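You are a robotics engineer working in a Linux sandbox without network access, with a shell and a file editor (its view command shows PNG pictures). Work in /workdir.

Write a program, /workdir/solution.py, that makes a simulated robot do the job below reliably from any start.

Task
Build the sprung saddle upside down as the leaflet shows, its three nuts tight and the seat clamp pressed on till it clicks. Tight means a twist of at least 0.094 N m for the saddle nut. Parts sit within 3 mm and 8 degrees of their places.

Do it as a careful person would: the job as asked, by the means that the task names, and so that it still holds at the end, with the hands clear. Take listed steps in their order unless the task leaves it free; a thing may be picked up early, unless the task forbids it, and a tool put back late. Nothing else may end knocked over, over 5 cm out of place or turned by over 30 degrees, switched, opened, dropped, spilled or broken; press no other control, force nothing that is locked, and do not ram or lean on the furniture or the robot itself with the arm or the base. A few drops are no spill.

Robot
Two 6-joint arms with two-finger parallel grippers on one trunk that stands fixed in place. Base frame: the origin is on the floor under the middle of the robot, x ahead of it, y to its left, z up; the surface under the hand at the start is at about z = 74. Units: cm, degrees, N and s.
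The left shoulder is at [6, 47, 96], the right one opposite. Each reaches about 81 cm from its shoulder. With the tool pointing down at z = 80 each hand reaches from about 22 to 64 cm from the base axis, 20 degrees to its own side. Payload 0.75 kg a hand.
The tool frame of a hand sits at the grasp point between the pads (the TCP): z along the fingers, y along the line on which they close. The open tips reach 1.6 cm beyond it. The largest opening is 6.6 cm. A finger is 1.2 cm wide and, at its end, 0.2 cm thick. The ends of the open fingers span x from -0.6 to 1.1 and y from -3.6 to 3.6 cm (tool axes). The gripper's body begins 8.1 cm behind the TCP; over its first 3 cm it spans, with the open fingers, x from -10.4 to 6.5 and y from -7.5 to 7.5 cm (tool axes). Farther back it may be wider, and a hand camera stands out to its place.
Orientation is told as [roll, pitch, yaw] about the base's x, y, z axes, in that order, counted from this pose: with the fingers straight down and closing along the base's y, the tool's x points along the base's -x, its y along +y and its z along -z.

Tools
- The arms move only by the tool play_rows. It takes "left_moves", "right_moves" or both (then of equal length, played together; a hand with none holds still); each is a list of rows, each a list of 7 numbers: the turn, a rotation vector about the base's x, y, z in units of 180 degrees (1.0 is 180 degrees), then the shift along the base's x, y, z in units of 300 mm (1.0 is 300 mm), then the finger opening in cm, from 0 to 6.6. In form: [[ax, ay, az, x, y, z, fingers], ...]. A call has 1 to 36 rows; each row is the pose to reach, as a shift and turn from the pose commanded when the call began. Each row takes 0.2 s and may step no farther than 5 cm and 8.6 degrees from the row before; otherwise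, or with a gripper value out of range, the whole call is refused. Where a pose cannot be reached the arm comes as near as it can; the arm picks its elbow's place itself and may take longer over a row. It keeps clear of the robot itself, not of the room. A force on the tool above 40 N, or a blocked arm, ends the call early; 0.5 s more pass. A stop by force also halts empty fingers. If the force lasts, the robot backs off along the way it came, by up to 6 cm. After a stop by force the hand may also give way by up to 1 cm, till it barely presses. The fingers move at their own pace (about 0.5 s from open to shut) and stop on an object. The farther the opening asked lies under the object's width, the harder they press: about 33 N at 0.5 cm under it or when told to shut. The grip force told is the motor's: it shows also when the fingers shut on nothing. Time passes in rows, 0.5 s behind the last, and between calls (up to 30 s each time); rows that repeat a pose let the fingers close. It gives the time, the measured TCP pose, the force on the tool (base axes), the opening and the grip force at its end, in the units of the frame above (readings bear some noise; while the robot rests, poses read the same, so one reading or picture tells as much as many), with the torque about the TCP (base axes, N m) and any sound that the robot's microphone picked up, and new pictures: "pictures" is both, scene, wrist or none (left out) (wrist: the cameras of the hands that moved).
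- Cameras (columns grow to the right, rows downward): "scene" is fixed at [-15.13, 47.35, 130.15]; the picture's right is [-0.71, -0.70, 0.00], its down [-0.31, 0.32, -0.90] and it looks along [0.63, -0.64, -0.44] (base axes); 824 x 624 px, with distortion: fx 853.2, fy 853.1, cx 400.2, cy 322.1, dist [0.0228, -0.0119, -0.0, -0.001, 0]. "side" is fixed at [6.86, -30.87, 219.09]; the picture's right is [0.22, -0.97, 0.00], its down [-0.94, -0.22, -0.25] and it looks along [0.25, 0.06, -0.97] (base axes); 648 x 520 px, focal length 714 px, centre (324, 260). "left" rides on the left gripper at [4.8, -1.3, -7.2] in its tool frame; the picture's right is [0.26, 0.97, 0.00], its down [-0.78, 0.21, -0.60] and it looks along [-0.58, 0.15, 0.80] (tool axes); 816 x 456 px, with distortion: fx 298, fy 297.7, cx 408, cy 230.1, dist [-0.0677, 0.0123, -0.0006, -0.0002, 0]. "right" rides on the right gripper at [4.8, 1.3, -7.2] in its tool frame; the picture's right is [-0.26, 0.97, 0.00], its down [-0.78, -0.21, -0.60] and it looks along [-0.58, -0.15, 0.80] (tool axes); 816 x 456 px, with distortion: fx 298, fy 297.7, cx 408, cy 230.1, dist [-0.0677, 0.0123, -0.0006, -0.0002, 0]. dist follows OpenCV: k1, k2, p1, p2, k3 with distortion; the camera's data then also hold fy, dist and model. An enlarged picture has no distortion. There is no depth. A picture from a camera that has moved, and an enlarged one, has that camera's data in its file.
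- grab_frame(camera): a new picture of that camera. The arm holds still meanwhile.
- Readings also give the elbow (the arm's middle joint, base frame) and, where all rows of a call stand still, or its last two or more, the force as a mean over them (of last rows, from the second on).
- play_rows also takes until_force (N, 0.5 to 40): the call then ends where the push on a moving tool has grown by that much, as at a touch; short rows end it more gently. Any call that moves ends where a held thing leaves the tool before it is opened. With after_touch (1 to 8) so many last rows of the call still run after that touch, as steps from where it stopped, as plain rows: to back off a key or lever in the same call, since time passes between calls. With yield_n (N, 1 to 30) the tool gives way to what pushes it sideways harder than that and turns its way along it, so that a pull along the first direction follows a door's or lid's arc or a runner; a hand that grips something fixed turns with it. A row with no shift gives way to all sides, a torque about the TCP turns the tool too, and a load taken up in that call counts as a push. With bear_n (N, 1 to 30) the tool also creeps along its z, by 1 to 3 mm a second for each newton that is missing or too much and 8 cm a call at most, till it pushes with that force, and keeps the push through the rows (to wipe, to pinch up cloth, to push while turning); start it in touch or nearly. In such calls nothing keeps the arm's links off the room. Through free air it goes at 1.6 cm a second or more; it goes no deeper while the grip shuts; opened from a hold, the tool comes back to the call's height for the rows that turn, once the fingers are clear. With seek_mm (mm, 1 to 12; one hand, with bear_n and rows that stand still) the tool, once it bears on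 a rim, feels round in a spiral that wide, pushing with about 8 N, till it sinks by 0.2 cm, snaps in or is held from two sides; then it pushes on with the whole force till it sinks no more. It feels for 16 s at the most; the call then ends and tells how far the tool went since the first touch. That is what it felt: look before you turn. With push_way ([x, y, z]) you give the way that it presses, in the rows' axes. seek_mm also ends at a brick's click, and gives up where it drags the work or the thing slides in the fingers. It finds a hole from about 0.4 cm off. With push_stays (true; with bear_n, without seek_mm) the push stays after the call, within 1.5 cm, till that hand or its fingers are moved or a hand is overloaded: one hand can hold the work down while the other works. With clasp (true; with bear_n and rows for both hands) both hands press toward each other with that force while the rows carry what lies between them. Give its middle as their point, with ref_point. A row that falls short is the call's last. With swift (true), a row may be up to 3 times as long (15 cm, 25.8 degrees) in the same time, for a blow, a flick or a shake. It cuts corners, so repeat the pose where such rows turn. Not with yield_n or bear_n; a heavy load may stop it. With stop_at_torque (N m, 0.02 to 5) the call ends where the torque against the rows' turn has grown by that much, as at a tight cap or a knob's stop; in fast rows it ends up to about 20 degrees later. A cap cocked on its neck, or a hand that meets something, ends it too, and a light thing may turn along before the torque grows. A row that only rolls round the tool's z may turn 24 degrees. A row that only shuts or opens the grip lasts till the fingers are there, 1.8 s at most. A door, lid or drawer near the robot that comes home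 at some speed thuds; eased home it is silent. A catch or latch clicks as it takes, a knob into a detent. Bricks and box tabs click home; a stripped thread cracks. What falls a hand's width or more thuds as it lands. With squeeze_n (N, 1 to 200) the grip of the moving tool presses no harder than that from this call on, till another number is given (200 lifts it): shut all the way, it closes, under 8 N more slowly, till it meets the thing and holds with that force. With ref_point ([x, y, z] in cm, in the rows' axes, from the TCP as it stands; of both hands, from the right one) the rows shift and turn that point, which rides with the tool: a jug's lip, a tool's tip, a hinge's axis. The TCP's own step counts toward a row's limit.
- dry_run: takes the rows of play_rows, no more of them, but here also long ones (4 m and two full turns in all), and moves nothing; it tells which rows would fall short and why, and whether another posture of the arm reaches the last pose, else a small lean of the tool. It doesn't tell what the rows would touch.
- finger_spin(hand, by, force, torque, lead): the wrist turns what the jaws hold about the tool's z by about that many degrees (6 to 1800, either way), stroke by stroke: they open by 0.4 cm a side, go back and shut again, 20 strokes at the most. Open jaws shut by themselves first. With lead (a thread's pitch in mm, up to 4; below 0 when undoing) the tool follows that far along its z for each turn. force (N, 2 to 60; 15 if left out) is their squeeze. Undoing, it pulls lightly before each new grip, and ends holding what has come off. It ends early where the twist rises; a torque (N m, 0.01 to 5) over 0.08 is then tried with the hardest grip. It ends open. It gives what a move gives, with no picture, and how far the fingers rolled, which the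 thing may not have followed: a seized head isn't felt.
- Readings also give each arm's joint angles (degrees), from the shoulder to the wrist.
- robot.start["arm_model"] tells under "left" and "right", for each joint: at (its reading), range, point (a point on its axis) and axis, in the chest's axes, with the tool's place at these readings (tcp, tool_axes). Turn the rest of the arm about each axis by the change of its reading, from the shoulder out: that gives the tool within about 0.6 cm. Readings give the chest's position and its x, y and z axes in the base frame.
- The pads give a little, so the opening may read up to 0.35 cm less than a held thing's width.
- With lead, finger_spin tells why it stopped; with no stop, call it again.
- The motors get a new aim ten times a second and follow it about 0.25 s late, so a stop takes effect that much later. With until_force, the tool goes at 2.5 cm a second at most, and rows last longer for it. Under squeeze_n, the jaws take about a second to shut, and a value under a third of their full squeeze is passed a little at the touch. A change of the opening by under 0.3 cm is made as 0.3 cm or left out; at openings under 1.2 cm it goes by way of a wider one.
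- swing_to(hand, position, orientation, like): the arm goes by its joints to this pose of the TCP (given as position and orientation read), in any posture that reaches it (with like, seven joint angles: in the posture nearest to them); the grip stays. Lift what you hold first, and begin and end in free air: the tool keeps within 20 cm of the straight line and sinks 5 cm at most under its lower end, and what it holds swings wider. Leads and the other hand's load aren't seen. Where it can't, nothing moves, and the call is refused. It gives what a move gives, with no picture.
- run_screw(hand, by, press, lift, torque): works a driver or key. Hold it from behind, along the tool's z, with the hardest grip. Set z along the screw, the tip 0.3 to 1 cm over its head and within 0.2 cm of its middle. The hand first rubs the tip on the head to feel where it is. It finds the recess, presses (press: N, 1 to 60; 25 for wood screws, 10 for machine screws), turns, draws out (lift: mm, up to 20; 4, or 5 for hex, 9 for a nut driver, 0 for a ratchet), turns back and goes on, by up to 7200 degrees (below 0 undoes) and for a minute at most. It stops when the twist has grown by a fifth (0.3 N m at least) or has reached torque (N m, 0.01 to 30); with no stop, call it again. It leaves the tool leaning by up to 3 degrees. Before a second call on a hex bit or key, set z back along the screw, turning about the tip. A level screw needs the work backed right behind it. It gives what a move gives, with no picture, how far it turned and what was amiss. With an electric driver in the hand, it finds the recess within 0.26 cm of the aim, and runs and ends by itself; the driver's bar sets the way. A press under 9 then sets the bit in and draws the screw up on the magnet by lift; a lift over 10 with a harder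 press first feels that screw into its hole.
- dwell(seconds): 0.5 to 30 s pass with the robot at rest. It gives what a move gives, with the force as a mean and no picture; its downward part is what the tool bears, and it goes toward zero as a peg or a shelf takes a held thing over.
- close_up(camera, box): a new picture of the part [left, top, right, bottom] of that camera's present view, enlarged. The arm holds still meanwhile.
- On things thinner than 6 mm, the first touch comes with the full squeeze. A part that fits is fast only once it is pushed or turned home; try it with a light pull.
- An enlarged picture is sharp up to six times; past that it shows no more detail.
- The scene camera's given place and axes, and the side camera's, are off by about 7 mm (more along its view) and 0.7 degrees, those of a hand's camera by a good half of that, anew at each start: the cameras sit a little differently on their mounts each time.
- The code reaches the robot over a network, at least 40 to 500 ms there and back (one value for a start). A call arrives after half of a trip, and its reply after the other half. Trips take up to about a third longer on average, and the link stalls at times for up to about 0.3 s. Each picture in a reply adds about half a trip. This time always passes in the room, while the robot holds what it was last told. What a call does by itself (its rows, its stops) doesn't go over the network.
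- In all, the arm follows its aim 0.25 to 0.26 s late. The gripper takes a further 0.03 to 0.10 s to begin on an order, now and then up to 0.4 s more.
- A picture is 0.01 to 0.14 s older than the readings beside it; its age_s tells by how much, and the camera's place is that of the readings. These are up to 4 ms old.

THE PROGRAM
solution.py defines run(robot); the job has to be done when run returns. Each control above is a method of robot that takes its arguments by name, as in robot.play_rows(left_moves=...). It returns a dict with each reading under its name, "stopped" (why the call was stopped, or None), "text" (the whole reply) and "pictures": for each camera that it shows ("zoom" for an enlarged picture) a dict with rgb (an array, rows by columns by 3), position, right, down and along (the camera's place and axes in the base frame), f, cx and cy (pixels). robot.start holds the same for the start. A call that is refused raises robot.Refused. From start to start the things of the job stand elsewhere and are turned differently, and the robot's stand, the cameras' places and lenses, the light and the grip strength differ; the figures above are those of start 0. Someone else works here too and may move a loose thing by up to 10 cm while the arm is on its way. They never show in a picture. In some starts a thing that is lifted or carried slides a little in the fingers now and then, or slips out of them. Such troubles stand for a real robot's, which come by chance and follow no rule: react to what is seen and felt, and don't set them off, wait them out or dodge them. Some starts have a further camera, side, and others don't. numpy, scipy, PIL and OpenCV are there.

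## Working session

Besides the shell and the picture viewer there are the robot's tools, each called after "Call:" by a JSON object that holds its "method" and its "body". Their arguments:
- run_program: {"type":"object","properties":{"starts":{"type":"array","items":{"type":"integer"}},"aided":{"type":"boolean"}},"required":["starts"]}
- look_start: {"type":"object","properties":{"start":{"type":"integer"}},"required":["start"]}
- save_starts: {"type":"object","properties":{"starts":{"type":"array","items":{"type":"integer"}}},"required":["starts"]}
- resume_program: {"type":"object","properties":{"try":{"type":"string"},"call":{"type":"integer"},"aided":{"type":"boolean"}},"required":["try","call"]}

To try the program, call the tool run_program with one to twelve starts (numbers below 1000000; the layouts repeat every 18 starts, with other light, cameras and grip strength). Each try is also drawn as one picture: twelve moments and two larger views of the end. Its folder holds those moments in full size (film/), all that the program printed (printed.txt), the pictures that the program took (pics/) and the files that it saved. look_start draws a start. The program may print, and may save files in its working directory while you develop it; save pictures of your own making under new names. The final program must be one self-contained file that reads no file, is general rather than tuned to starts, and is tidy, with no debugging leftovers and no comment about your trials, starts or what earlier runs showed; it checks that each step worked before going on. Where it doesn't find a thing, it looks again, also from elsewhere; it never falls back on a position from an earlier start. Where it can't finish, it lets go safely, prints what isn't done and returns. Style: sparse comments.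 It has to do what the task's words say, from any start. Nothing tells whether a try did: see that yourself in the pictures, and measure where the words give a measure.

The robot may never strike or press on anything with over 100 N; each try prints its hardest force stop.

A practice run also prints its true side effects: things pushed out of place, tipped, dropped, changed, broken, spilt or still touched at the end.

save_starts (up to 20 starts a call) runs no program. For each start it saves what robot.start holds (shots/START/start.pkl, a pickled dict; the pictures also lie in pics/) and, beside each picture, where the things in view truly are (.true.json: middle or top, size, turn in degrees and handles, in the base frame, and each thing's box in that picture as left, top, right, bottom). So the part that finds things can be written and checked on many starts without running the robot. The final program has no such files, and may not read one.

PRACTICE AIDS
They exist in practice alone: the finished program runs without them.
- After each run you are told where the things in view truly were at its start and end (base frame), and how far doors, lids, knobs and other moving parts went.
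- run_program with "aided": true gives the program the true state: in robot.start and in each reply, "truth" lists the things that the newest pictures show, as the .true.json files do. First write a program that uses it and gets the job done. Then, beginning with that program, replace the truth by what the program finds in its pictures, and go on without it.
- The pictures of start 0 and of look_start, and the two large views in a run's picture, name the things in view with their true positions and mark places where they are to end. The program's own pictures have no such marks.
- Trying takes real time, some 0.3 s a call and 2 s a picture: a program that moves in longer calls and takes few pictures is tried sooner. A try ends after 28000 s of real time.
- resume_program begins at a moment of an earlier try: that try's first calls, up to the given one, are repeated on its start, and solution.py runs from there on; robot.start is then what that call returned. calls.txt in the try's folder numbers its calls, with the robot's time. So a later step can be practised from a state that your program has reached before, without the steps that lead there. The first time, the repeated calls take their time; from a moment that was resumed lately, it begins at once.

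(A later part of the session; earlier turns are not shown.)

```bash
cd /workdir; ls; wc -l src/*.py; cat src/i_steps.py
```

```text
data
dev
pics
runs
shots
solution.py
src
start0
   99 src/a_base.py
  123 src/b_shape.py
  225 src/c_models.py
  215 src/d_view.py
  280 src/e_arm.py
  305 src/f_site.py
  120 src/g_plan.py
  338 src/h_job.py
  239 src/i_steps.py
 1944 total


# ---------------------------------------------------------------- the steps

class Job(Worker):
    def persist(self, action, tries):
        for attempt in range(tries):
            try:
                if attempt:
                    self.recover()
                return action(attempt)
            except FAULTS + (self.robot.Refused,) as trouble:
                print(trouble)
                last = trouble
        raise Trouble(last)

    def install(self, seat):
        part = self.persist(lambda attempt: self.mount(seat, regrip=attempt % 4 == 3), 12)
        self.persist(lambda attempt: self.check_seat(part, seat, attempt), 3)
        if seat.kind is NUT:
            self.persist(lambda attempt: self.tighten(part, seat), 8)

    def bring(self, seat, regrip):
        """Takes a part, by way of other places if need be, and carries it to over its seat."""
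        kind, arm = seat.kind, self.working
        if regrip and arm and arm.held:
            self.set_down(arm)
        for _ in range(5):
            if not (arm and arm.held):
                self.search()
            T = shifted(self.site.saddle @ seat.T, max(kind.release, 0) * Z)
            goal = stand = Stand(self.arms, self.site.relief(arm and arm.held), kind, T, seat.turns, seat.drop + 1,
                                 12 if kind is CLAMP else 30)
            if arm and arm.held:
                self.feel_grip(arm)
            else:
                arm, stand = self.take(kind, goal)
            hand = self.hand_for(arm, goal) if stand is goal else None
            if hand is not None:
                self.travel(arm, shifted(hand, (seat.drop + 1.7) * Z))
                return arm
            self.set_down(arm, None if stand is goal else stand)
        raise Trouble(f"the {kind.name} could not be brought")

    def aim_at(self, arm, seat, level=True):
        """The hand pose that would put the held part on its seat, and the part's holes in the hand's frame."""
        site, views = self.site, self.feel_grip(arm)[1]
        host = site.saddle
        if seat.kind is CLAMP:
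            frame = next(part for part in site.parts if part.kind is FRAME)
            site.refit(frame, views, (0.2, 0.2, 0.5), (0.1, 0.1, 0.02), (10, 6, 4, 3))
            host = frame.T @ inv(FRAME_SEAT.T)
        hand = self.aligned(arm, arm.hand(), host @ seat.T, level)
        return hand, carry(inv(hand) @ host, seat.holes)

    def lower(self, arm, hand, holes, height):
        for push in (0, 0.2):
            arm.glide(shifted(hand, (height - push) * Z), 2.5, learn=False)
            if miss(arm, hand, holes)[1] < height + 0.25:
                break

    def thread(self, arm, seat):
        """Gets the held part's holes over their studs; tells the hand's pose for the seat, and the holes."""
        kind = seat.kind
        for over, across in ((0.8, 0.15), (0.35, 0.06)):
            hand, holes = self.aim_at(arm, seat)
            self.settle(arm, shifted(hand, (seat.drop + over) * Z), holes, across, tries=6)
        for depth, radius in ((0.42, 0.1), (0.6, 0.18), (0.8, 0.1)):
            arm.wriggle(shifted(hand, max(seat.drop - depth, -0.15) * Z), holes.mean(0), radius)
            hand, holes = self.aim_at(arm, seat, level=not kind.flat)
            (aside, over), tilt = miss(arm, hand, holes), norm(arm.held.T[:2, 2])
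            if aside > 0.35 or tilt > 0.35:
                break
            if aside < 0.3 and over + 0.5 * tilt < seat.drop - 0.24:
                return hand, holes
        raise Trouble(f"the {kind.name} did not go on")

    def mount(self, seat, regrip):
        """Slips a part over its studs or rails, takes it down and lets it go."""
        kind, arm = seat.kind, self.bring(seat, regrip)
        hand, holes = self.thread(arm, seat)
        if miss(arm, hand, holes)[1] > kind.release + 0.25 and kind is not NUT:
            for height in [h for h in (seat.drop - 2.5, seat.drop - 5) if h > kind.release + 0.5] + [kind.release]:
                self.lower(arm, hand, holes, height)
        part = arm.held
        if kind is CLAMP:
            self.snap(arm, seat)
        part.fitted = True
        try:
            self.let_go(arm, np.clip(seat.drop + 1, 2, 4))
        except Trouble as trouble:
            print(trouble)
        part.T = pose(carry(self.site.saddle, seat.T[:3, 3]), part.T[:3, :3] if kind is NUT else self.site.saddle[:3, :3])
        return part

    def check_seat(self, part, seat, attempt):
        arm, site = self.working, self.site
        if attempt:
            self.look_round(arm, part.place[None], 100, 1, register=False)
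        views = site.look(arm, part, 3)
        seen = Part(part.kind, part.T)
        site.parts.remove(part)
        score = site.refit(seen, views[1:], (3, 3, 6), (0.1, 0.1, 0.3))
        site.parts.append(part)
        if score < 0.3 or abs(seen.place[2] - part.place[2]) > 0.25:
            raise Trouble(f"the {seat.name} is not seen in its place")

    def snap(self, arm, seat):
        """Presses the held clamp until it is heard to click."""
        aside, over = miss(arm, *self.aim_at(arm, seat))
        if aside > 0.25 or over > 0.45:
            raise Trouble("the seat clamp does not straddle the rails")
        for newtons in range(18, 50, 4):
            arm.press(newtons)
            clicked = any(sound in str(arm.reply.get("heard")) for sound in ("snap", "click"))
            if clicked or arm.reply[arm.side + "_ft_force"][2] > 34:
                break
        arm.play([*np.linspace(arm.aim, arm.lead(arm.q, 0), 4)[1:]])
        if not clicked:
            raise Trouble("the seat clamp did not click")

    def find_nut(self, arm, nut):
        """Measures a nut on its stud, and tells by how many degrees it is behind its believed turn."""
        site = self.site
        (whole, close), tries = site.look(arm, nut, 2.4), []
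        believed = nut.T
        for behind in (0, 20, 40):
            nut.T = pose(nut.place) @ spin(Z, behind) @ pose(R=believed[:3, :3])
            site.refit(nut, [whole], (0.5, 0.5, 10), (0.15, 0.15, 0.1), (6, 3))
            tries.append((site.refit(nut, [close], (0.5, 0.5, 10), 0.1, (14, 8, 5, 3)), nut.T))
            nut.T = believed
        score, T = max(tries, key=lambda entry: entry[0])
        if score < 0.25:
            raise Trouble("the nut is not seen on its stud")
        nut.T = pose(T[:3, 3]) @ spin(Z, yaw_of(T))
        return (yaw_of(T) - yaw_of(believed) + 10) % 60 - 10

    def tighten(self, nut, seat):
        """Screws a nut down stroke by stroke, until it stands under a twist well over the one asked for."""
        lean, frame, arm = min(((*spanner_pose(arm, nut.place), arm) for arm in self.arms), key=score_of)
        if frame is None:
            raise Trouble("the nut is out of reach")
        span = 300 if lean <= 4 else 120 if lean <= 14 else 60
        seated, drags, stiff, wanted = seat.T[2, 3] - NUT_TRAVEL, [0.03], False, 1.6 * TIGHT

        def grip():
            """The roll that puts the fingers on two flats, the hand's pose, and the leeway in height."""
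            first = -35 if stiff else -span / 2 - 15
            roll = (yaw_of(frame) - yaw_of(nut.T) - first) % 60 + first
            low = max(nut.place[2] - 0.5, seated - 0.27 + 0.45 * np.sin(lean * DEG))
            high = max(nut.place[2], low + 0.22)
            stud = carry(self.site.saddle, seat.T[:3, 3])
            place = stud[:2] + np.clip((nut.place - stud)[:2], -0.05, 0.05)
            return roll, pose((*place, (low + high) / 2)) @ frame @ spin(Z, roll) @ pose(-NUT.pad), (high - low) / 2

        self.travel(arm, shifted(grip()[1], 2 * Z), 2.3)
        for _ in range(20 + 3600 // span):
            if self.find_nut(arm, nut) > 15 and not stiff and nut.place[2] < seated + 0.2:
                stiff = True
                arm.roll((arm.joints(grip()[1]) - arm.q)[5] / DEG)
                continue
            roll, hand, leeway = grip()
            if not self.settle(arm, hand, NUT.pad, 0.1, leeway, tries=12):
                raise Trouble("the fingers do not get round the nut")
            arm.set_fingers(0.0, squeeze_n=200 if stiff else 14)
            if not arm.has(NUT):
                raise Trouble("the fingers missed the nut")
            start, twist, centre = arm.q[5], 0.0, carry(arm.hand(), NUT.pad)
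            if stiff:
                twist = self.try_twist(arm, centre, wanted + np.median(drags)) - np.median(drags)
                stiff = twist > 0.6 * TIGHT
            else:
                stiff = self.stroke(arm, span / 2 - roll, centre)
                drags += [] if stiff else [arm.twist()]
            turned = (arm.q[5] - start) / DEG
            arm.set_fingers(2.3)
            arm.glide(shifted(arm.hand(), 0.9 * Z), learn=False)
            sunk = np.clip(nut.place[2] - seated, 0, PITCH * abs(turned) / 360)
            nut.T = shifted(nut.T @ spin(Z, -turned), -sunk * Z)
            if twist > wanted:
                self.find_nut(arm, nut)
                if nut.place[2] < seated + 0.15:
                    print(f"{seat.name}: tightened with {twist:.2f} N m")
                    return
            wanted = max(wanted - 0.015 * (twist > TIGHT), 1.25 * TIGHT)
            arm.roll((arm.joints(grip()[1]) - arm.q)[5] / DEG)
        raise Trouble("the nut does not get tight")

    @staticmethod
    def stroke(arm, degrees, centre):
        """Tells whether a rising twist ended it."""
        try:
            arm.screw(degrees, centre, stop_at_torque=0.08)
        except Stopped:
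            return True
        return False

    @staticmethod
    def try_twist(arm, centre, enough):
        """Turns on in small steps, and tells the highest twist that held through two of them."""
        twists = [0.0]
        while len(twists) < 12 and np.mean(twists[-2:]) < enough and arm.has(NUT):
            arm.roll(2, rest=3)
            twists.append(arm.twist())
        print(np.round(twists, 2))
        return np.convolve(twists, [0.5, 0.5]).max()

    def finish(self):
        """Puts down what is still held, and takes the hand away."""
        arm = self.working
        if arm:
            self.persist(lambda attempt: self.recover(), 3)
            self.persist(lambda attempt: arm.held and self.set_down(arm), 3)
            self.persist(lambda attempt: self.park(arm), 3)


def miss(arm, hand, holes):
    """How far the holes are beside, and over, where they would be with the hand at that pose."""
    off = carry(arm.hand(), holes) - carry(hand, holes)
    return norm(off[:, :2], axis=1).max(), off[:, 2].max()


def yaw_of(T):
    return np.arctan2(-T[0, 1], T[1, 1]) / DEG


def run(robot):
    job, left = Job(robot), list(SEATS)
    try:
        job.take_stock()
        while left:
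            job.install(left[0])
            print("done:", left.pop(0).name)
    except FAULTS + (robot.Refused,) as trouble:
        print(f"gave up ({trouble}); not done:", ", ".join(seat.name for seat in left))
    try:
        job.finish()
    except Trouble as trouble:
        print(f"the hand could not be cleared ({trouble})")
```

```bash
cd /workdir; cat src/h_job.py
```

```text
# ---------------------------------------------------------------- looking, taking and putting

AREA = np.array([[-21.0, -44], [25, 48]])


class Worker:
    def __init__(self, robot):
        self.robot, self.site = robot, Site()
        self.left, self.right = self.arms = [Arm(robot, side) for side in ("left", "right")]
        self.working, self.eyes = None, []

    # -- getting about

    def relief(self, arm):
        return self.site.relief(arm.held, unseen=True)

    def park(self, arm):
        home = inverse(inv(arm.shoulder) @ pose((28, 48 * arm.sign, 106), DOWN))
        arm.follow(route(arm, self.relief(arm), home, arm.opening), learn=False)
        self.working = None

    def engage(self, arm):
        """Gets the other arm out of this one's way."""
        if self.working not in (None, arm):
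            self.park(self.working)
        self.working = arm

    def travel(self, arm, hand, opening=None):
        self.engage(arm)
        path = route(arm, self.relief(arm), arm.joints(hand), max(arm.opening, opening or 0))
        arm.follow(path, opening=opening, learn=False)

    def settle(self, arm, hand, points, across=0.05, height=0.15, tries=8):
        """Brings the hand to a pose, and tells whether the given points of it came within the tolerances."""
        points = np.atleast_2d(points)
        targets = carry(hand, points)
        for k in range(tries + 1):
            miss = carry(arm.hand(), points) - targets
            level, off = k and abs(miss[:, 2].mean()) < height, norm(miss[:, :2], axis=1).max()
            if level and off < across or k == tries:
                break
            if level and off < 0.25:
                arm.trim_wrist(points, targets)
            else:
                arm.glide(hand)
        if off > 0.35 + across or abs(miss[:, 2].mean()) > 0.45 + height:
            raise Trouble(f"the {arm.side} hand does not get to its place")
        return level and off < 1.5 * across

    # -- finding things

    def find_board(self, arm):
        site = self.site
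        if site.robot is not None:
            arm.base = site.robot @ arm.shoulder
        for x, y, yaw in ((28, 14, 0), (26, 28, 0), (30, -2, 0), (34, 10, 40), (34, 10, -40)):
            if site.robot is None:
                self.travel(arm, pose((x, y * arm.sign, 104)) @ spin(Z, yaw) @ pose(R=DOWN))
            else:
                self.look_round(arm, grid((-10, 0, 10), (-10, 0, 10, 20), [PLATE]), 106, 1, register=False)
            if arm.mount is arm.drawn_mount:
                arm.find_mount()
            view = arm.view()
            if site.find_board(arm, view):
                return view
        raise Trouble("the saddle is nowhere to be seen")

    def look_round(self, arm, spots, height, count, need=None, register=True):
        """Looks at the spots from so many new places; need tells how much each spot still wants looking at."""
        need = np.ones(len(spots)) if need is None else need
        hands, seen = outlooks(arm, self.relief(arm), spots, height)
        eyes, views = (hands @ arm.mount)[:, :3, 3], []
        for _ in range(count):
            worth = seen @ need / (1 + 0.05 * posture_cost(arm, hands) + 0.05 * norm(arm.joints(hands) - arm.q, axis=1))
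            for eye in self.eyes[-8:]:
                worth *= np.where(norm(eyes - eye, axis=1) < 5, 0.2, 1)
            if worth.any():
                k = worth.argmax()
                self.travel(arm, hands[k], WIDE)
                self.eyes.append(eyes[k])
                need *= 1 - 0.6 * seen[k]
                views += self.site.look(arm) if register else []
        return views

    def survey(self, arms, low, high, height, count):
        spots = grid(*(np.arange(a, b + 1, 4) for a, b in zip(low, high)), [76])
        need = np.ones(len(spots))
        return [view for arm in arms for view in self.look_round(arm, spots, height, count, need)]

    def take_stock(self):
        for arm in self.arms:
            arm.rebase()
        self.park(self.left)
        spots = grid(*(np.arange(a, b + 1, 4) for a, b in AREA.T), [76])
        views = []
        for arm in (self.right, self.left):
            views.append(self.find_board(arm))
            own = (spots[:, 1] - 5) * arm.sign > -4
            views += self.look_round(arm, spots[own], 103, 5)
        self.site.find_leaflet(views)
        self.find_parts(views, *AREA)

    def arms_for(self, place):
        return sorted(self.arms, key=lambda arm: norm(arm.base[:3, 3] - place) - 8 * (arm is self.working))

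    def find_parts(self, views, low, high):
        """Searches the pictures, and has a closer look at each doubtful find."""
        site, wrong = self.site, []
        for part in site.find_parts(views, low, high):
            if site.accepts(part) and wrong.count(part.kind) < 4:
                arm = self.arms_for(part.place)[0]
                self.look_round(arm, part.place[None], 95, 1, register=False)
                site.parts.append(part)
                if self.measure(arm, part) < 0.4:
                    site.parts.remove(part)
                    site.mistaken.append((part.kind, part.place))
                    wrong.append(part.kind)

    def search(self):
        """Looks for what is missing: round where it was last seen, then everywhere from several heights."""
        site = self.site
        rounds = [(self.arms[::-1] if self.working is self.right else self.arms, *AREA, z, 5) for z in (100, 106)]
        if site.last_lost is not None:
            low, high = (np.clip(site.last_lost[:2] + reach, *AREA) for reach in (-13, 13))
            rounds.insert(0, (self.arms_for(site.last_lost)[:1], low, high, 99, 4))
        for arms, low, high, height, count in rounds:
            if site.leaflet is None or any(map(site.missing, KINDS)):
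                views = self.survey(arms, low, high, height, count)
                if site.leaflet is None:
                    site.find_leaflet(views)
                self.find_parts(views, low, high)

    def lose(self, part, why):
        self.site.lose(part)
        raise Trouble(f"the {part.kind.name} {why}")

    # -- measuring from close by

    def measure(self, arm, part):
        """Fits a loose part to new pictures, and tells how well it matches."""
        whole, close = self.site.look(arm, part, 2.5)
        believed = part.T

        def fit_from(T):
            part.T = T
            self.site.refit(part, [whole], (3, 3, 10), (0.6, 0.6, 0.15))
            rest = at_rest(part)
            level, part.T = rest is not part.T, rest
            tilt, rise = (0.3, 0.03) if level else (2, 0.1)
            score = self.site.refit(part, [close], (tilt, tilt, 5), (0.2, 0.2, rise), (10, 6, 4, 3))
            return score + 0.04 * level, part.T

        def turned(T, yaws):
            return [nudged(T, np.r_[yaw * DEG * Z, 0 * Z], carry(T, part.kind.middle)) for yaw in yaws]

        rest = at_rest(part, 35, 0.6)
        tries = [fit_from(T) for T in [believed] + turned(rest, (0, 20, 40) if part.kind is NUT else [0])]
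        if max(map(score_of, tries)) < 0.54:
            steps, postures = np.arange(-1.5, 1.6, 0.1), turned(believed, range(-24, 25, 6)) + [rest]
            found = best_places([Scan(close, 6)], part.kind.shape, postures, grid(steps, steps, [0]), 80)
            tries += [fit_from(T) for _, T in found[:3]]
        score, T = max(tries, key=score_of)
        part.T = T if score > 0.32 else believed
        return score

    def sight(self, arm, part):
        if self.measure(arm, part) <= 0.32:
            self.lose(part, "is not where it was")

    def feel_grip(self, arm, least=0.2):
        """Measures how the held part sits between the fingers."""
        part, kind = arm.held, arm.held.kind
        if not arm.has(kind):
            raise Trouble(f"the {kind.name} has slipped")
        whole, close = views = self.site.look(arm, part, 1.5)
        hand = arm.hand()
        axes, pad = hand[:3, :3], carry(hand, kind.pad)
        whole.screens = close.screens = close.fingers + self.site.nest[1:]

        def fit_from(T, reaches=(8, 5, 3, 3)):
            aside = carry(inv(hand) @ T, kind.spot)[1]
            T = shifted(T, (np.clip(aside, -0.05, 0.05) - aside) * axes[:, 1])
            fit = Fit([(close, [(kind.shape, T)])], pad, stiffness((2, 6, 2), (0.2, 0.04, 0.2), axes), reaches)
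            beyond = carry(inv(hand) @ fit.move @ T, kind.spot)[2] - TIP - 0.35
            return fit.score - (kind is not FRAME) * max(beyond, 0), fit.move @ T

        def pitched(T, degrees, pivot):
            return nudged(T, np.r_[axes[:, 1] * degrees * DEG, 0 * Z], pivot)

        def climb(T):
            top = max((fit_from(T), fit_from(T, (20, 12, 7, 4, 3))), key=score_of)
            for _ in range(4):
                spot = carry(top[1], kind.spot)
                others = [shifted(top[1], 0.1 * sign * axes[:, k]) for k in (0, 2) for sign in (1, -1)]
                others += [shifted(pitched(top[1], degrees, spot), depth * unit(spot - close.eye))
                           for degrees in (0, 8, -8) for depth in (0, 0.25, -0.25)]
                new = max(map(fit_from, others), key=score_of)
                if new[0] < top[0] + 0.015:
                    break
                top = new
            return top

        tries = [climb(part.T)]
        if tries[0][0] < 0.6:
            postures = [pitched(part.T, degrees, pad) for degrees in range(-54, 55, 6)]
            slides = grid(np.arange(-1.2, 1.3, 0.08), [0], np.arange(-0.8, 1.3, 0.08)) @ axes.T
            tries += [climb(T) for _, T in best_places([Scan(close, 5)], kind.shape, postures, slides, 80)[:3]]
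        score, T = max(tries, key=lambda entry: entry[0] + 0.03 * (entry is tries[0]))
        if score < least:
            raise Trouble(f"it cannot be seen how the {kind.name} sits in the fingers")
        if score > 0.2:
            part.T, arm.grip = T, inv(hand) @ T
        return score, views

    # -- taking and putting

    def pick(self, arm, part, hand, grip):
        kind, expected = part.kind, part.place
        self.travel(arm, shifted(hand, 3.5 * Z), kind.gap)
        self.sight(arm, part)
        if norm(part.place - expected) > 0.6:
            raise Trouble(f"the {kind.name} has moved")
        hand = nearest(part.T @ kind.turns @ grip, hand)
        part.T = hand @ inv(grip)
        room = hand_room(self.site.relief(part), hand, kind.gap, 0)[0] if kind.sink else 1
        self.settle(arm, shifted(hand, 1.2 * Z), kind.pad, 0.2, 0.4)
        if room > kind.sink:
            self.settle(arm, shifted(hand, -kind.sink * Z), kind.pad, 0.07)
        else:
            self.settle(arm, shifted(hand, 0.2 * Z), kind.pad, 0.07)
            arm.glide(shifted(hand, -kind.sink * Z), learn=False)
        arm.set_fingers(0.0, squeeze_n=kind.squeeze)
        arm.play([arm.aim] * 3)
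        if not arm.has(kind):
            part.misses += 1
            if part.misses % 3 == 0:
                self.site.lose(part)
            raise Trouble(f"the fingers missed the {kind.name}")
        arm.held, arm.grip = part, inv(arm.hand()) @ part.T
        arm.grip[1, 3] -= carry(arm.grip, kind.spot)[1]
        arm.glide(shifted(arm.hand(), 3 * Z), learn=False)
        self.feel_grip(arm)

    def aligned(self, arm, hand, T, level=True):
        """The hand pose next to the given one that puts the held part at T, or unless level only at its place."""
        kind = arm.held.kind
        if kind.sides <= 2:
            return nearest(T @ kind.turns @ inv(arm.grip), hand)
        R = (hand @ arm.grip)[:3, :3]
        if level:
            R = swing(R[:, 2], T[:3, 2] * np.sign(R[:, 2] @ T[:3, 2])) @ R
        return pose(T[:3, 3], R) @ inv(arm.grip)

    def hand_for(self, arm, stand, slant=0):
        """The best hand pose that brings the held part to the stand, or None. It may stay tilted by the slant."""
        kind, pad = arm.held.kind, pose(arm.held.kind.pad)
        hands = stand.T @ stand.turns @ inv(arm.grip) @ pad @ spin(Y, slant) @ inv(pad)
        under = carry(stand.T, kind.corners)[:, 2].min() - carry(hands[0] @ arm.grip, kind.corners)[:, 2].min()
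        hands = shifted(hands, (max(under, 0) if slant else 0) * Z)
        hands = np.vstack([shifted(hands, rise * Z) for rise in (0, 0.2, 0.45)])
        costs = hand_costs(arm, self.site.relief(arm.held), hands, kind.gap, stand.rise, 0.15)
        costs += np.repeat([0, 1.5, 4], len(stand.turns))
        return next((hands[k] for k in np.argsort(costs)[:12] if costs[k] < np.inf and arm.clears_robot(hands[k])), None)

    def let_go(self, arm, rise):
        part, arm.held = arm.held, None
        part.T = arm.hand() @ arm.grip
        arm.set_fingers(part.kind.gap)
        arm.glide(shifted(arm.hand(), rise * Z), learn=False)

    def set_down(self, arm, stand=None):
        """Puts the held part down at the stand, or else wherever it can be taken up well."""
        part, kind = arm.held, arm.held.kind
        hand = stand and self.hand_for(arm, stand)
        if hand is None:
            stands = sorted(relay_stands(self.arms, self.site.relief(part), kind), key=lambda stand: stand.costs.min())
            hands = (self.hand_for(arm, stand, slant) for slant in (0, 15, -15, 30, -30, 50, -50) for stand in stands)
            hand = next((hand for hand in hands if hand is not None), None)
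        if hand is None:
            raise Trouble(f"there is no place to put the {kind.name} down")
        T = hand @ arm.grip
        self.travel(arm, shifted(hand, 2.5 * Z))
        self.feel_grip(arm, -np.inf)
        hand = self.aligned(arm, hand, T)
        self.settle(arm, shifted(hand, 0.8 * Z), arm.grip[:3, 3], 0.4, 0.4)
        self.settle(arm, hand, arm.grip[:3, 3], 0.3, 0.12, tries=4)
        self.let_go(arm, 3.5)
        part.T = at_rest(part, 55 if kind.flat else 10, 1.5)
        self.sight(arm, part)

    def take(self, kind, goal):
        """Picks up a part of the kind, and tells the arm and the next stand on the way to the goal."""
        parts = self.site.loose(kind)
        if not parts:
            raise Trouble(f"a {kind.name} is nowhere to be seen")
        sources = [Stand(self.arms, self.site.relief(part), kind, at_rest(part), kind.turns) for part in parts]
        relays, toll = [], 8 if kind is WASHER else 4
        for _ in range(60):
            cost, n, k, grip, stand = first_leg(sources, goal, relays, toll)
            if not relays and not cost < min(source.costs.min() for source in sources) + goal.costs.min() + 6:
                relays = relay_stands(self.arms, self.site.relief(), kind)
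                cost, n, k, grip, stand = first_leg(sources, goal, relays, toll)
            if cost == np.inf:
                break
            arm, source = self.arms[k], sources[n]
            self.engage(arm)
            ways = [(s, s.costs[k, grip].argmin()) for s in (source, stand)]
            barred = [(s, way) for s, way in ways if not arm.clears_robot(s.hands[grip, way])]
            for s, way in barred:
                s.costs[k, grip, way] = np.inf
            if not barred:
                self.pick(arm, parts[n], source.hands[grip, ways[0][1]], kind.grips[grip])
                return arm, stand
        self.lose(parts[0], "cannot be brought from where it is")

    def recover(self):
        """After a trouble: notes a lost part, and lifts the hand clear."""
        arm = self.working
        if arm is None:
            return
        if arm.held:
            arm.held.T = arm.hand() @ arm.grip
        if arm.held and not arm.has(arm.held.kind):
            self.site.lose(arm.held)
            arm.held = None
        if not arm.held:
            arm.set_fingers(min(arm.opening + 1.0, WIDE))
        relief = self.relief(arm)
        room = relief.room(arm.held.skin, 0.4) if arm.held else hand_room(relief, arm.hand(), arm.opening, 0.4)[0]
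        arm.trim[:] = 0
        arm.aim_known = False
        arm.glide(shifted(arm.hand(), np.clip(1.5 - room, 0.3, 10) * Z), learn=False)


def nearest(hands, hand):
    return hands[norm(hands[:, :3, :3] - hand[:3, :3], axis=(1, 2)).argmin()]
```

```bash
cd /workdir; cat src/a_base.py src/b_shape.py src/c_models.py
```

```text
"""Builds the sprung saddle: both hand cameras locate everything by fitting shape models to edges."""
import functools
import itertools

import cv2
import numpy as np
from scipy.interpolate import CubicSpline
from scipy.spatial import ConvexHull
from scipy.spatial.transform import Rotation

cv2.setNumThreads(1)
X, Y, Z = np.eye(3)
DEG = np.pi / 180
norm = np.linalg.norm


class Trouble(Exception):
    """A step did not work out."""


class Stopped(Trouble):
    """The robot ended a move early."""


FAULTS = Trouble, ValueError, LookupError, ArithmeticError


def unit(v):
    v = np.asarray(v, float)
    return v / (norm(v, axis=-1, keepdims=True) + 1e-12)


def turn(vector):
    return Rotation.from_rotvec(vector).as_matrix()


def turn_vector(R):
    return Rotation.from_matrix(R).as_rotvec()


def pose(p=(0, 0, 0), R=None):
    T = np.eye(4)
    T[:3, 3] = p
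    if R is not None:
        T[:3, :3] = R
    return T


def spin(axis, degrees):
    return pose(R=turn(np.asarray(axis, float) * degrees * DEG))


def inv(T):
    return pose(-T[:3, 3] @ T[:3, :3], T[:3, :3].T)


def carry(T, points):
    moved = np.asarray(points, float) @ np.swapaxes(T[..., :3, :3], -1, -2)
    return moved + (T[:3, 3] if T.ndim == 2 else T[..., None, :3, 3])


def shifted(T, by):
    return pose(by) @ T


def nudged(T, twist, pivot):
    """T turned by twist[:3] about the pivot and shifted by twist[3:]."""
    R = turn(twist[:3])
    return pose(pivot - R @ pivot + twist[3:], R) @ T


def twist_between(A, B, pivot):
    D = B @ inv(A)
    return np.r_[turn_vector(D[:3, :3]), carry(D, pivot) - pivot]


def swing(a, b):
    """The shortest rotation that takes direction a to b."""
    return turn(unit(np.cross(a, b)) * np.arctan2(norm(np.cross(a, b)), np.dot(a, b)))


def angle(a, b):
    return np.arctan2(norm(np.cross(a, b)), np.dot(a, b)) / DEG


def rates(f, n, pivot):
    """The twists about the pivot that small changes of the n arguments of the pose f cause."""
    rest = f(np.zeros(n))
    return np.array([twist_between(rest, f(1e-5 * e), pivot) for e in np.eye(n)]).T / 1e-5


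def stiffness(turn_sd, shift_sd, axes=np.eye(3)):
    """Information matrix of a pose that is known to so many degrees and centimetres along the axes."""
    both = np.kron(np.eye(2), axes)
    return both / np.r_[np.ones(3) * turn_sd * DEG, np.ones(3) * shift_sd] ** 2 @ both.T


def grid(xs, ys, zs):
    return np.array(list(itertools.product(xs, ys, zs)), float)


# ---------------------------------------------------------------- shapes

def spokes(axis, n):
    a = (np.arange(n)[:, None] + 0.5) * 2 * np.pi / n
    u = unit(np.cross(axis, [0.37, 0.81, 0.45]))
    return np.cos(a) * u + np.sin(a) * np.cross(axis, u)


class Shape:
    """Rods and convex blocks that hide what is behind them, with the edges that a camera sees.

    bore: the radius and length of a hole along z through the origin.
    """

    def __init__(self, step, bore=None):
        self.step, self.bore = step, bore
        self.rods, self.blocks, self.hulls = [], [], []
        self.lines, self.flanks = np.zeros((0, 7)), np.zeros((0, 8))

    def line(self, points, weight=1.0, closed=False, step=None):
        points = np.asarray(points, float)
        if closed:
            points = np.vstack([points, points[:1]])
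        way = np.r_[0, np.cumsum(norm(np.diff(points, axis=0), axis=1))]
        n = max(1, round(way[-1] / (step or self.step)))
        at = (np.arange(n) + 0.5) * way[-1] / n
        k = np.searchsorted(way, at) - 1
        along = unit(points[k + 1] - points[k])
        rows = np.c_[points[k] + along * (at - way[k])[:, None], along, np.full(n, weight)]
        self.lines = np.vstack([self.lines, rows])
        return self

    def ring(self, centre, axis, r, weight=1.0):
        out = spokes(axis, max(12, round(2 * np.pi * r / self.step)))
        self.lines = np.vstack([self.lines, np.c_[centre + r * out, np.cross(axis, out), np.full(len(out), weight)]])
        return self

    def rod(self, a, b, r, hole=0.0, rims=(1.0, 1.0), flank=1.0):
        a, b = np.asarray(a, float), np.asarray(b, float)
        axis = unit(b - a)
        self.rods.append([*a, *axis, norm(b - a), r])
        self.hulls.append(np.vstack([end + r * spokes(axis, 12) for end in (a, b)]))
        for end, weight in zip((a, b), rims):
            if weight:
                self.ring(end, axis, r, weight)
            if hole:
                self.ring(end, axis, hole)
        if flank:
            n = max(1, round(norm(b - a) / self.step))
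            middles = a + np.outer((np.arange(n) + 0.5) / n, b - a)
            self.flanks = np.vstack([self.flanks, np.c_[middles, np.tile([*axis, r, flank], (n, 1))]])
        return self

    def block(self, corners):
        self.blocks.append(np.unique(np.round(ConvexHull(corners).equations, 5), axis=0))
        self.hulls.append(np.asarray(corners, float))
        return self

    def prism(self, outline, by, weights=(1.0, 1.0, 1.0)):
        outline = np.asarray(outline, float)
        self.block(np.vstack([outline, outline + by]))
        for a, b in zip(outline, np.roll(outline, -1, 0)):
            for ends, weight in zip(((a, b), (a + by, b + by), (a, a + by)), weights):
                if weight:
                    self.line(ends, weight)
        return self

    def box(self, low, high, weights=(1.0, 1.0, 1.0)):
        (x0, y0, z0), (x1, y1, z1) = low, high
        return self.prism([[x0, y0, z0], [x1, y0, z0], [x1, y1, z0], [x0, y1, z0]], Z * (z1 - z0), weights)

    @functools.cache
    def skin(self, gap):
        """Points about that far apart all over the shape."""
        points = np.vstack([np.linspace(a, b, int(norm(b - a) / gap) + 2)
                            for hull in self.hulls for a, b in itertools.combinations(hull[::1 + len(hull) // 24], 2)])
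        return np.vstack([points[np.unique(np.round(points / gap), axis=0, return_index=True)[1]], self.hulls[0]])

    def edges(self, eye):
        """Rows of point, tangent and weight, with the flanks of rods as seen from the eye."""
        middle, axis, r, weight = np.split(self.flanks, [3, 6, 7], axis=1)
        out = eye - middle
        out -= axis * (out * axis).sum(1, keepdims=True)
        lean = np.minimum(r / (norm(out, axis=1, keepdims=True) + 1e-9), 1)
        out = unit(out)
        side = np.cross(axis, out) * np.sqrt(1 - lean ** 2)
        return np.vstack([self.lines] + [np.c_[middle + r * (out * lean + s * side), axis, weight] for s in (1, -1)])

    def solids(self):
        """The rods as columns, and the blocks' planes, filled up to one number by repeating them."""
        most = max(map(len, self.blocks), default=1)
        planes = np.array([np.resize(block, (most, 4)) for block in self.blocks]).reshape(-1, most, 4)
        return np.split(np.reshape(self.rods, (-1, 8)), [3, 6, 7], axis=1), planes.transpose(1, 0, 2)

    def hides(self, points, eye, grow=-0.02):
        """Which points cannot be seen from the eye."""
        ((a, axis, length, r), planes), way = self.solids, eye - points
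        hidden = np.zeros(len(points), bool)
        if self.rods:
            h, dh = axis @ points.T - (a * axis).sum(1, keepdims=True), nonzero(axis @ way.T)
            A = (way * way).sum(1) - dh * dh + 1e-9
            B = (points * way).sum(1) - a @ way.T - h * dh
            C = (points * points).sum(1) - 2 * a @ points.T + (a * a).sum(1, keepdims=True) - h * h - (r + grow) ** 2
            half = np.sqrt(np.maximum(B * B - A * C, 0))
            t0, t1 = (-grow - h) / dh, (length + grow - h) / dh
            enter = np.maximum(np.maximum((-B - half) / A, np.minimum(t0, t1)), 0)
            leave = np.minimum(np.minimum((-B + half) / A, np.maximum(t0, t1)), 1)
            hidden |= (enter < leave).any(0)
        if self.blocks:
            rate = nonzero(planes[..., :3] @ way.T)
            t = (grow - planes[..., :3] @ points.T - planes[..., 3:]) / rate
            hidden |= (np.where(rate > 0, 0, t).max(0, initial=0) < np.where(rate > 0, t, 1).min(0, initial=1)).any(0)
        if self.bore:
            t = np.maximum((np.array([[-0.5], [0.5]]) * self.bore[1] - points[:, 2]) / nonzero(way[:, 2]), 0)
            hidden &= (norm(points[:, :2] + t[..., None] * way[:, :2], axis=2) > self.bore[0] - grow).any(0)
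        return hidden


def nonzero(values):
    return np.where(abs(values) < 1e-9, 1e-9, values)


# ---------------------------------------------------------------- models
# Everything is placed in the board's frame: its middle is the origin, heights count from the floor.

TABLE, BOARD_TOP, PLATE, TIP, WIDE = 74.0, 74.9, 78.5, 1.6, 6.6
DOWN = np.diag([-1.0, 1, -1])
STUDS = {"left": np.array([7.2, 6.8, 86.1]), "right": np.array([7.2, -4.8, 86.1]), "nose": np.array([-8.8, 1.0, 83.1])}
NUT_PEGS = [np.array([-10.5, y, 75.7]) for y in (18.0, 23.5, 29.0)]
WASHER_PEGS = [np.array([-3.5, y, 75.7]) for y in (23.5, 29.0)]


def finger(side):
    def corner(front, outer, z):
        back = TIP - z
        return np.array([0.87 + 0.204 * back if front else -0.12 - 0.338 * back,
                         side * (0.092 * back + outer * (0.146 + 0.336 * back)), z])

    shape = Shape(0.15).block([corner(front, outer, z) for front in (0, 1) for outer in (0, 1) for z in (TIP, -5)])
    shape.block(grid((-2.9, 2.75), (side * 0.6, side * 2.6), (-5, -8)))
    shape.line([corner(0, 0, -4), corner(0, 0, TIP)]).line([corner(1, 1, TIP), corner(1, 1, -3.8)])
    shape.line([corner(0, 0, TIP), corner(1, 0, TIP), corner(1, 1, TIP)], step=0.05)
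    return shape.rod((1.91, side * 0.6, -5.02), (1.91, side * 2.55, -5.02), 0.89, rims=(0, 0.3))


def fingers(opening, T=np.eye(4)):
    return [(shape, T @ pose((0, side * opening / 2, 0))) for side, shape in FINGERS.items()]


def gripper_body():
    shape = Shape(1.0)
    for spans in (((-3, 3), (-7.5, 7.5), (-7.2, -11)), ((-10.6, 0), (-2.6, 2.6), (-9.8, -16)),
                  ((2, 6.8), (-3, 3), (-6.3, -10)), ((-3.5, 3.5), (-3.5, 3.5), (-11, -23))):
        shape.block(grid(*spans))
    return shape


def hexagon(r):
    return r * np.array([[np.cos(a), np.sin(a), 0] for a in np.arange(6) * 60 * DEG])


def board():
    shape = Shape(0.3).block(grid((-15, 15), (-32.5, 32.5), (TABLE, BOARD_TOP)))
    for z, weight in ((BOARD_TOP, 1), (TABLE, 0.3)):
        shape.line([(x, y, z) for x, y in ((-15, -32.5), (15, -32.5), (15, 32.5), (-15, 32.5))], weight, True, 0.5)
    pegs = [(x, 1 + side * y, 76.83, 0.58) for x, y in ((11.5, 8.76), (1.41, 7.89), (-11.46, 2.72)) for side in (1, -1)]
    pegs += [(*peg, 0.55) for peg in NUT_PEGS] + [(*peg, 0.7) for peg in WASHER_PEGS]
    for x, y, z, r in pegs:
        shape.rod((x, y, BOARD_TOP), (x, y, z), r, rims=(1, 0.3))
    for x, y, z in ((9.7, -17.7, 78.5), (9.7, -29.3, 78.5), (-6.3, -23.5, 75.7)):
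        shape.rod((x, y, BOARD_TOP), (x, y, z), 0.8).rod((x, y, z), (x, y, z + 0.4), 0.37, rims=(0, 0.5), flank=0)
    return shape


def saddle():
    shape = Shape(0.2)
    rivets = [(10.73, 5.2), (10.85, -1.88), (9.51, 9.22), (9.81, -6.82), (7.39, 9.75), (8.03, -7.83), (3.49, 8.0),
              (4.3, -6.61), (-0.89, 4.43), (0.04, -3.22), (-5.76, 2.42), (-4.86, -0.64), (-9.52, 2.04), (-8.9, -0.1),
              (-11.25, 1.67), (-11.08, 0.24)]
    for x, y in rivets:
        shape.ring(np.array([x, y, 78.63]), Z, 0.26)
    for top in STUDS.values():
        shape.rod((*top[:2], PLATE), top - 0.1 * Z, 0.4, rims=(0.3, 0), flank=0.5).ring(top, Z, 0.31)
    for a, b in (((-6.6, 1), (4, 1)), ((-1, 2.58), (4, 4.42)), ((-1, -0.58), (4, -2.42)), ((10, 3.8), (10, -1.8))):
        for side in (0.3, -0.3):
            shape.line(np.c_[[a, b], [PLATE, PLATE]] + side * np.cross(Z, unit([*np.subtract(b, a), 0])), 0.3, step=0.4)
    half = np.array([(11.43, 0), (11.34, 2.72), (11.04, 5.5), (10.52, 7.45), (9.77, 8.8), (8.37, 9.5), (6.71, 9.42),
                     (4.82, 8.84), (2.89, 7.65), (0.88, 6.08), (-1.06, 4.45), (-2.77, 3.25), (-4.67, 2.52),
                     (-6.79, 2.03), (-9.16, 1.84), (-10.97, 1.62), (-12.04, 1.15), (-12.58, 0)])
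    knots = np.vstack([half, half[-2::-1] * [1, -1]]) + [0.22, 1.0]
    way = np.r_[0, np.cumsum(norm(np.diff(knots, axis=0), axis=1) ** 0.5)]
    rim, at = CubicSpline(way, knots, bc_type="periodic"), np.linspace(0, way[-1], 160, endpoint=False)

    def loop(out, z):
        return np.c_[rim(at) + out * unit(rim(at, 1))[:, ::-1] * [1, -1], np.full(len(at), z)]

    shape.line(loop(0, 79.28), closed=True, step=0.4).line(loop(0.29, 79.28), 0.5, closed=True, step=0.4)
    loops = np.array([loop(0.08, PLATE), loop(0.08, 79.25), loop(0.24, 79.25), loop(0.5, 76.5)])
    for i in range(0, len(at), 5):
        shape.block(loops[:, [i, (i + 5) % len(at)]].reshape(-1, 3))
    for outline in (((11.2, 6), (8.2, 9.3), (5.2, 8.5), (-2.3, 3)), ((-2, 2.3), (-12, 1.5))):
        shape.block([(x, 1 + side * y, z) for x, y in outline for side in (1, -1) for z in (75.5, PLATE)])
    return shape


def leaflet():
    face = np.array([[-9.65, -21, TABLE], [-9.65, 21, TABLE], [3.75, 21, 100.5], [3.75, -21, 100.5]])
    shape = Shape(0.8).line(face, closed=True)
    for low, high in itertools.pairwise(np.linspace(0, 1, 14)):
        front = np.vstack([face[:2] + u * (face[:1:-1] - face[:2]) for u in (low, high)])
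        shape.block(np.vstack([front, front * [0, 1, 1] + 9.65 * X]))
    return shape


def rail_frame():
    shape = Shape(0.2).box((-0.58, -4.8, 0.08), (0.58, 4.8, 0.42), (0.5, 1, 0))
    for eye in FRAME_EYES:
        shape.rod(eye, eye + 0.5 * Z, 1.17, 0.48)
    rail = np.array([(0, 3.44, 0.26), (-1.3, 2.88, 0.3), (-2.6, 2.42, 0.29), (-4, 2.22, 0.29), (-10.7, 2.2, 0.29),
                     (-11.8, 2.15, -0.23), (-13, 1.93, -1.12), (-14.1, 1.45, -2.14), (-15.1, 0.91, -2.46)])
    for side in (1, -1):
        for a, b in itertools.pairwise(rail * [1, side, 1]):
            shape.rod(a, b, 0.32, rims=(0, 0))
        for x in (-6.17, -8.61):
            shape.rod((x - 0.09, side * 2.2, 0.29), (x + 0.09, side * 2.2, 0.29), 0.52, rims=(0.5, 0.5))
    return shape


def seat_clamp():
    shape = Shape(0.15).box((-0.98, -2.97, -0.77), (0.98, 2.97, -0.24)).rod(-0.24 * Z, 1.75 * Z, 1.45)
    shape.ring(1.75 * Z, Z, 1.11)
    for side in (1, -1):
        jaw = [(-0.98, side * y, z) for y, z in ((2.98, -0.77), (2.98, -1.72), (2.77, -1.72), (2.63, -1.43), (2.63, -0.77))]
        shape.prism(jaw, 1.96 * X, (1, 1, 0.5))
        shape.prism(hexagon(0.66)[:, [1, 2, 0]] + [0, side * 3.11, -0.97], side * 0.33 * Y, (0.5, 0.5, 0.5))
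    return shape


def coil_spring():
    shape = Shape(0.15).rod(-2.2 * Z, 2.2 * Z, 1.77, rims=(0, 0), flank=0.5)
    for side in (1, -1):
        shape.rod(side * 2.28 * Z, side * 2.5 * Z, 1.69, rims=(0.4, 1), flank=0).ring(side * 2.5 * Z, Z, 0.49, 1.5)
    return shape


def hex_nut():
    shape = Shape(0.08, (0.42, 0.64)).prism(hexagon(0.76) - 0.32 * Z, 0.64 * Z, (1, 1, 0.5))
    return shape.ring(0.32 * Z, Z, 0.42).ring(-0.32 * Z, Z, 0.42)


def bush(r, height, step):
    """A round part with chamfers round its rim and its bore."""
    face, rim, bore = ((height / 2 - chamfer) * Z for chamfer in (0, 0.04, 0.08))
    shape = Shape(step, (0.44, 2 * bore[2])).rod(-rim, rim, r).rod(-face, face, r - 0.04, 0.52, rims=(0, 0), flank=0)
    return shape.ring(bore, Z, 0.44, 1.5).ring(-bore, Z, 0.44, 1.5)


def flat_washer():
    return Shape(0.1, (0.46, 0.2)).rod(-0.1 * Z, 0.1 * Z, 0.97, 0.46, flank=0)


FINGERS = {side: finger(side) for side in (1, -1)}
FRAME_EYES = np.array([(0, 5.8, 0), (0, -5.8, 0), (-16, 0, -2.8)])
BODY, BOARD, SADDLE, LEAFLET = gripper_body(), board(), saddle(), leaflet()


class Kind:
    """A kind of part. It is gripped across its y, with a point of the pads (so far behind their ends) at its spot.

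    sides: how many ways round it can be gripped; rests: its pitch when it lies on a floor;
    release: how far over its seat it is let go; sink: how far the fingers go on past the planned grip.
    """

    def __init__(self, name, shape, count, width, spot, behind, sides, rests, release, squeeze=15, sink=0.0):
        self.name, self.shape, self.count, self.width = name, shape, count, width
        self.release, self.squeeze, self.sink = release, squeeze, sink
        self.spot, self.pad = np.array(spot, float), np.array([0.38, 0, TIP - behind])
        self.round, self.gap = sides > 6, min(width + 1.2, WIDE)
        self.turns = np.array([spin(Z, a) @ spin(Y, b) for a in np.arange(sides) * 360 / sides
                               for b in (0, 180)[:1 + (sides > 2)]])
        self.corners = np.vstack(shape.hulls)
        self.middle = (self.corners.min(0) + self.corners.max(0)) / 2
        self.radius = norm(self.corners - self.middle, axis=1).max()
        self.sides, self.rests, self.flat = sides, rests, behind == 0
        self.leans = [22] * self.flat
        self.grips = np.array([self.grip(lean) for lean in (0, 12, 25, 35, 45, 65, 90, -12, -25, -35, -45, -65)])

    def grip(self, lean):
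        """The hand's pose in the part's frame. Flat parts are taken with the lower corner of the fingers' ends."""
        along = self.flat * 0.3 * np.clip(lean / 25, -1, 1)
        raised = self.spot + self.flat * (0.5 - abs(along)) * abs(np.sin(lean * DEG)) * Z
        return pose(raised) @ spin(Y, lean) @ pose(R=DOWN) @ pose(along * X - self.pad)

    def laid(self, T, floor):
        return shifted(T, (floor - carry(T, self.corners)[:, 2].min()) * Z)

    def postures(self, step, rests=None):
        """The ways that it can lie on a floor at height 0, with its middle over the origin."""
        for rest in rests or self.rests:
            period = 360 / self.sides if rest == 0 else 180 if self.round and rest == 90 else 360
            for yaw in np.arange(0, period, 60 if rest in self.leans else step):
                yield self.laid(spin(Z, yaw) @ spin(Y, rest) @ pose(-self.middle), 0)


CUSHION = Kind("cushion", bush(1.99, 0.8, 0.2), 2, 4.0, (0, 0, -0.2), 0, 24, [0], 0.5, squeeze=13)
SPRING = Kind("spring", coil_spring(), 2, 3.54, (0, 0, 1.2), 0.4, 24, [0, 90], 0.25, squeeze=20)
SPACER = Kind("spacer", bush(1.0, 3, 0.12), 1, 2.0, (0, 0, 0.6), 0.4, 24, [0, 90], 0.25, squeeze=25)
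WASHER = Kind("washer", flat_washer(), 2, 1.94, (0, 0, -0.03), 0, 24, [0], 0.6, squeeze=25, sink=0.35)
NUT = Kind("nut", hex_nut(), 3, 1.31, (0, 0, -0.2), 0, 6, [0], -0.1, squeeze=25, sink=0.15)
FRAME = Kind("rail frame", rail_frame(), 1, 5.04, (-7.4, 0, 0.29), 0.6, 1, [10], 0.25, squeeze=30)
CLAMP = Kind("seat clamp", seat_clamp(), 1, 2.9, (0, 0, 0.65), 0.4, 2, [0, 90, 73], 0.1, squeeze=30)
FRAME.grips = np.array([pose((x, 0, 0.29)) @ spin(Z, yaw) @ pose(-FRAME.spot) @ FRAME.grip(lean)
                        for x in (-7.4, -4.8) for yaw in (0, 180) for lean in (0, 15, -15, 30, -30)])
KINDS = FRAME, CUSHION, SPRING, SPACER, WASHER, NUT, CLAMP
ROBOT = Shape(1.0).block(grid((-20, 17), (-70, 70), (TABLE, 83.5)))
ANY_PART = Shape(1.0).block(grid((-25, 45), (-70, 70), (TABLE, 80)))
ANY_LEAFLET = Shape(1.0).block(grid((22, 45), (-40, 45), (TABLE, 102)))
ANY_WAY = np.array([spin(Z, yaw) for yaw in range(0, 360, 15)])


class Seat:
    """A part's place on the saddle. Its holes meet their studs when it is `drop` over that place."""

    def __init__(self, name, kind, place, holes, drop):
        self.name, self.kind, self.T, self.drop = name, kind, pose(place), drop
        self.holes = carry(self.T, holes)
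        self.turns = ANY_WAY if kind is NUT else kind.turns


def on_stud(kind, stud, z):
    top, under = STUDS[stud], kind.corners[:, 2].min()
    return Seat(f"{kind.name} on the {stud} stud", kind, (*top[:2], z), [under * Z], top[2] - z - under)


# A nut slips over the plain end of its stud, and is screwed down from there.
NUT_TRAVEL, PITCH, TIGHT = 0.72, 0.125, 0.094
FRAME_SEAT = Seat("rail frame", FRAME, (7.2, 1, 84.3), FRAME_EYES, 1.8)
SEATS = [
    *(on_stud(kind, stud, z) for kind, z in ((CUSHION, 78.9), (SPRING, 81.8)) for stud in ("right", "left")),
    on_stud(SPACER, "nose", 80.0),
    FRAME_SEAT,
    *(on_stud(WASHER, stud, 84.9) for stud in ("right", "left")),
    *(on_stud(NUT, stud, STUDS[stud][2] - 0.06) for stud in ("left", "right", "nose")),
    Seat("seat clamp", CLAMP, (-0.19, 1, 85.68), [(0, 2.7, -1.72), (0, -2.7, -1.72)], 0.7),
]
```

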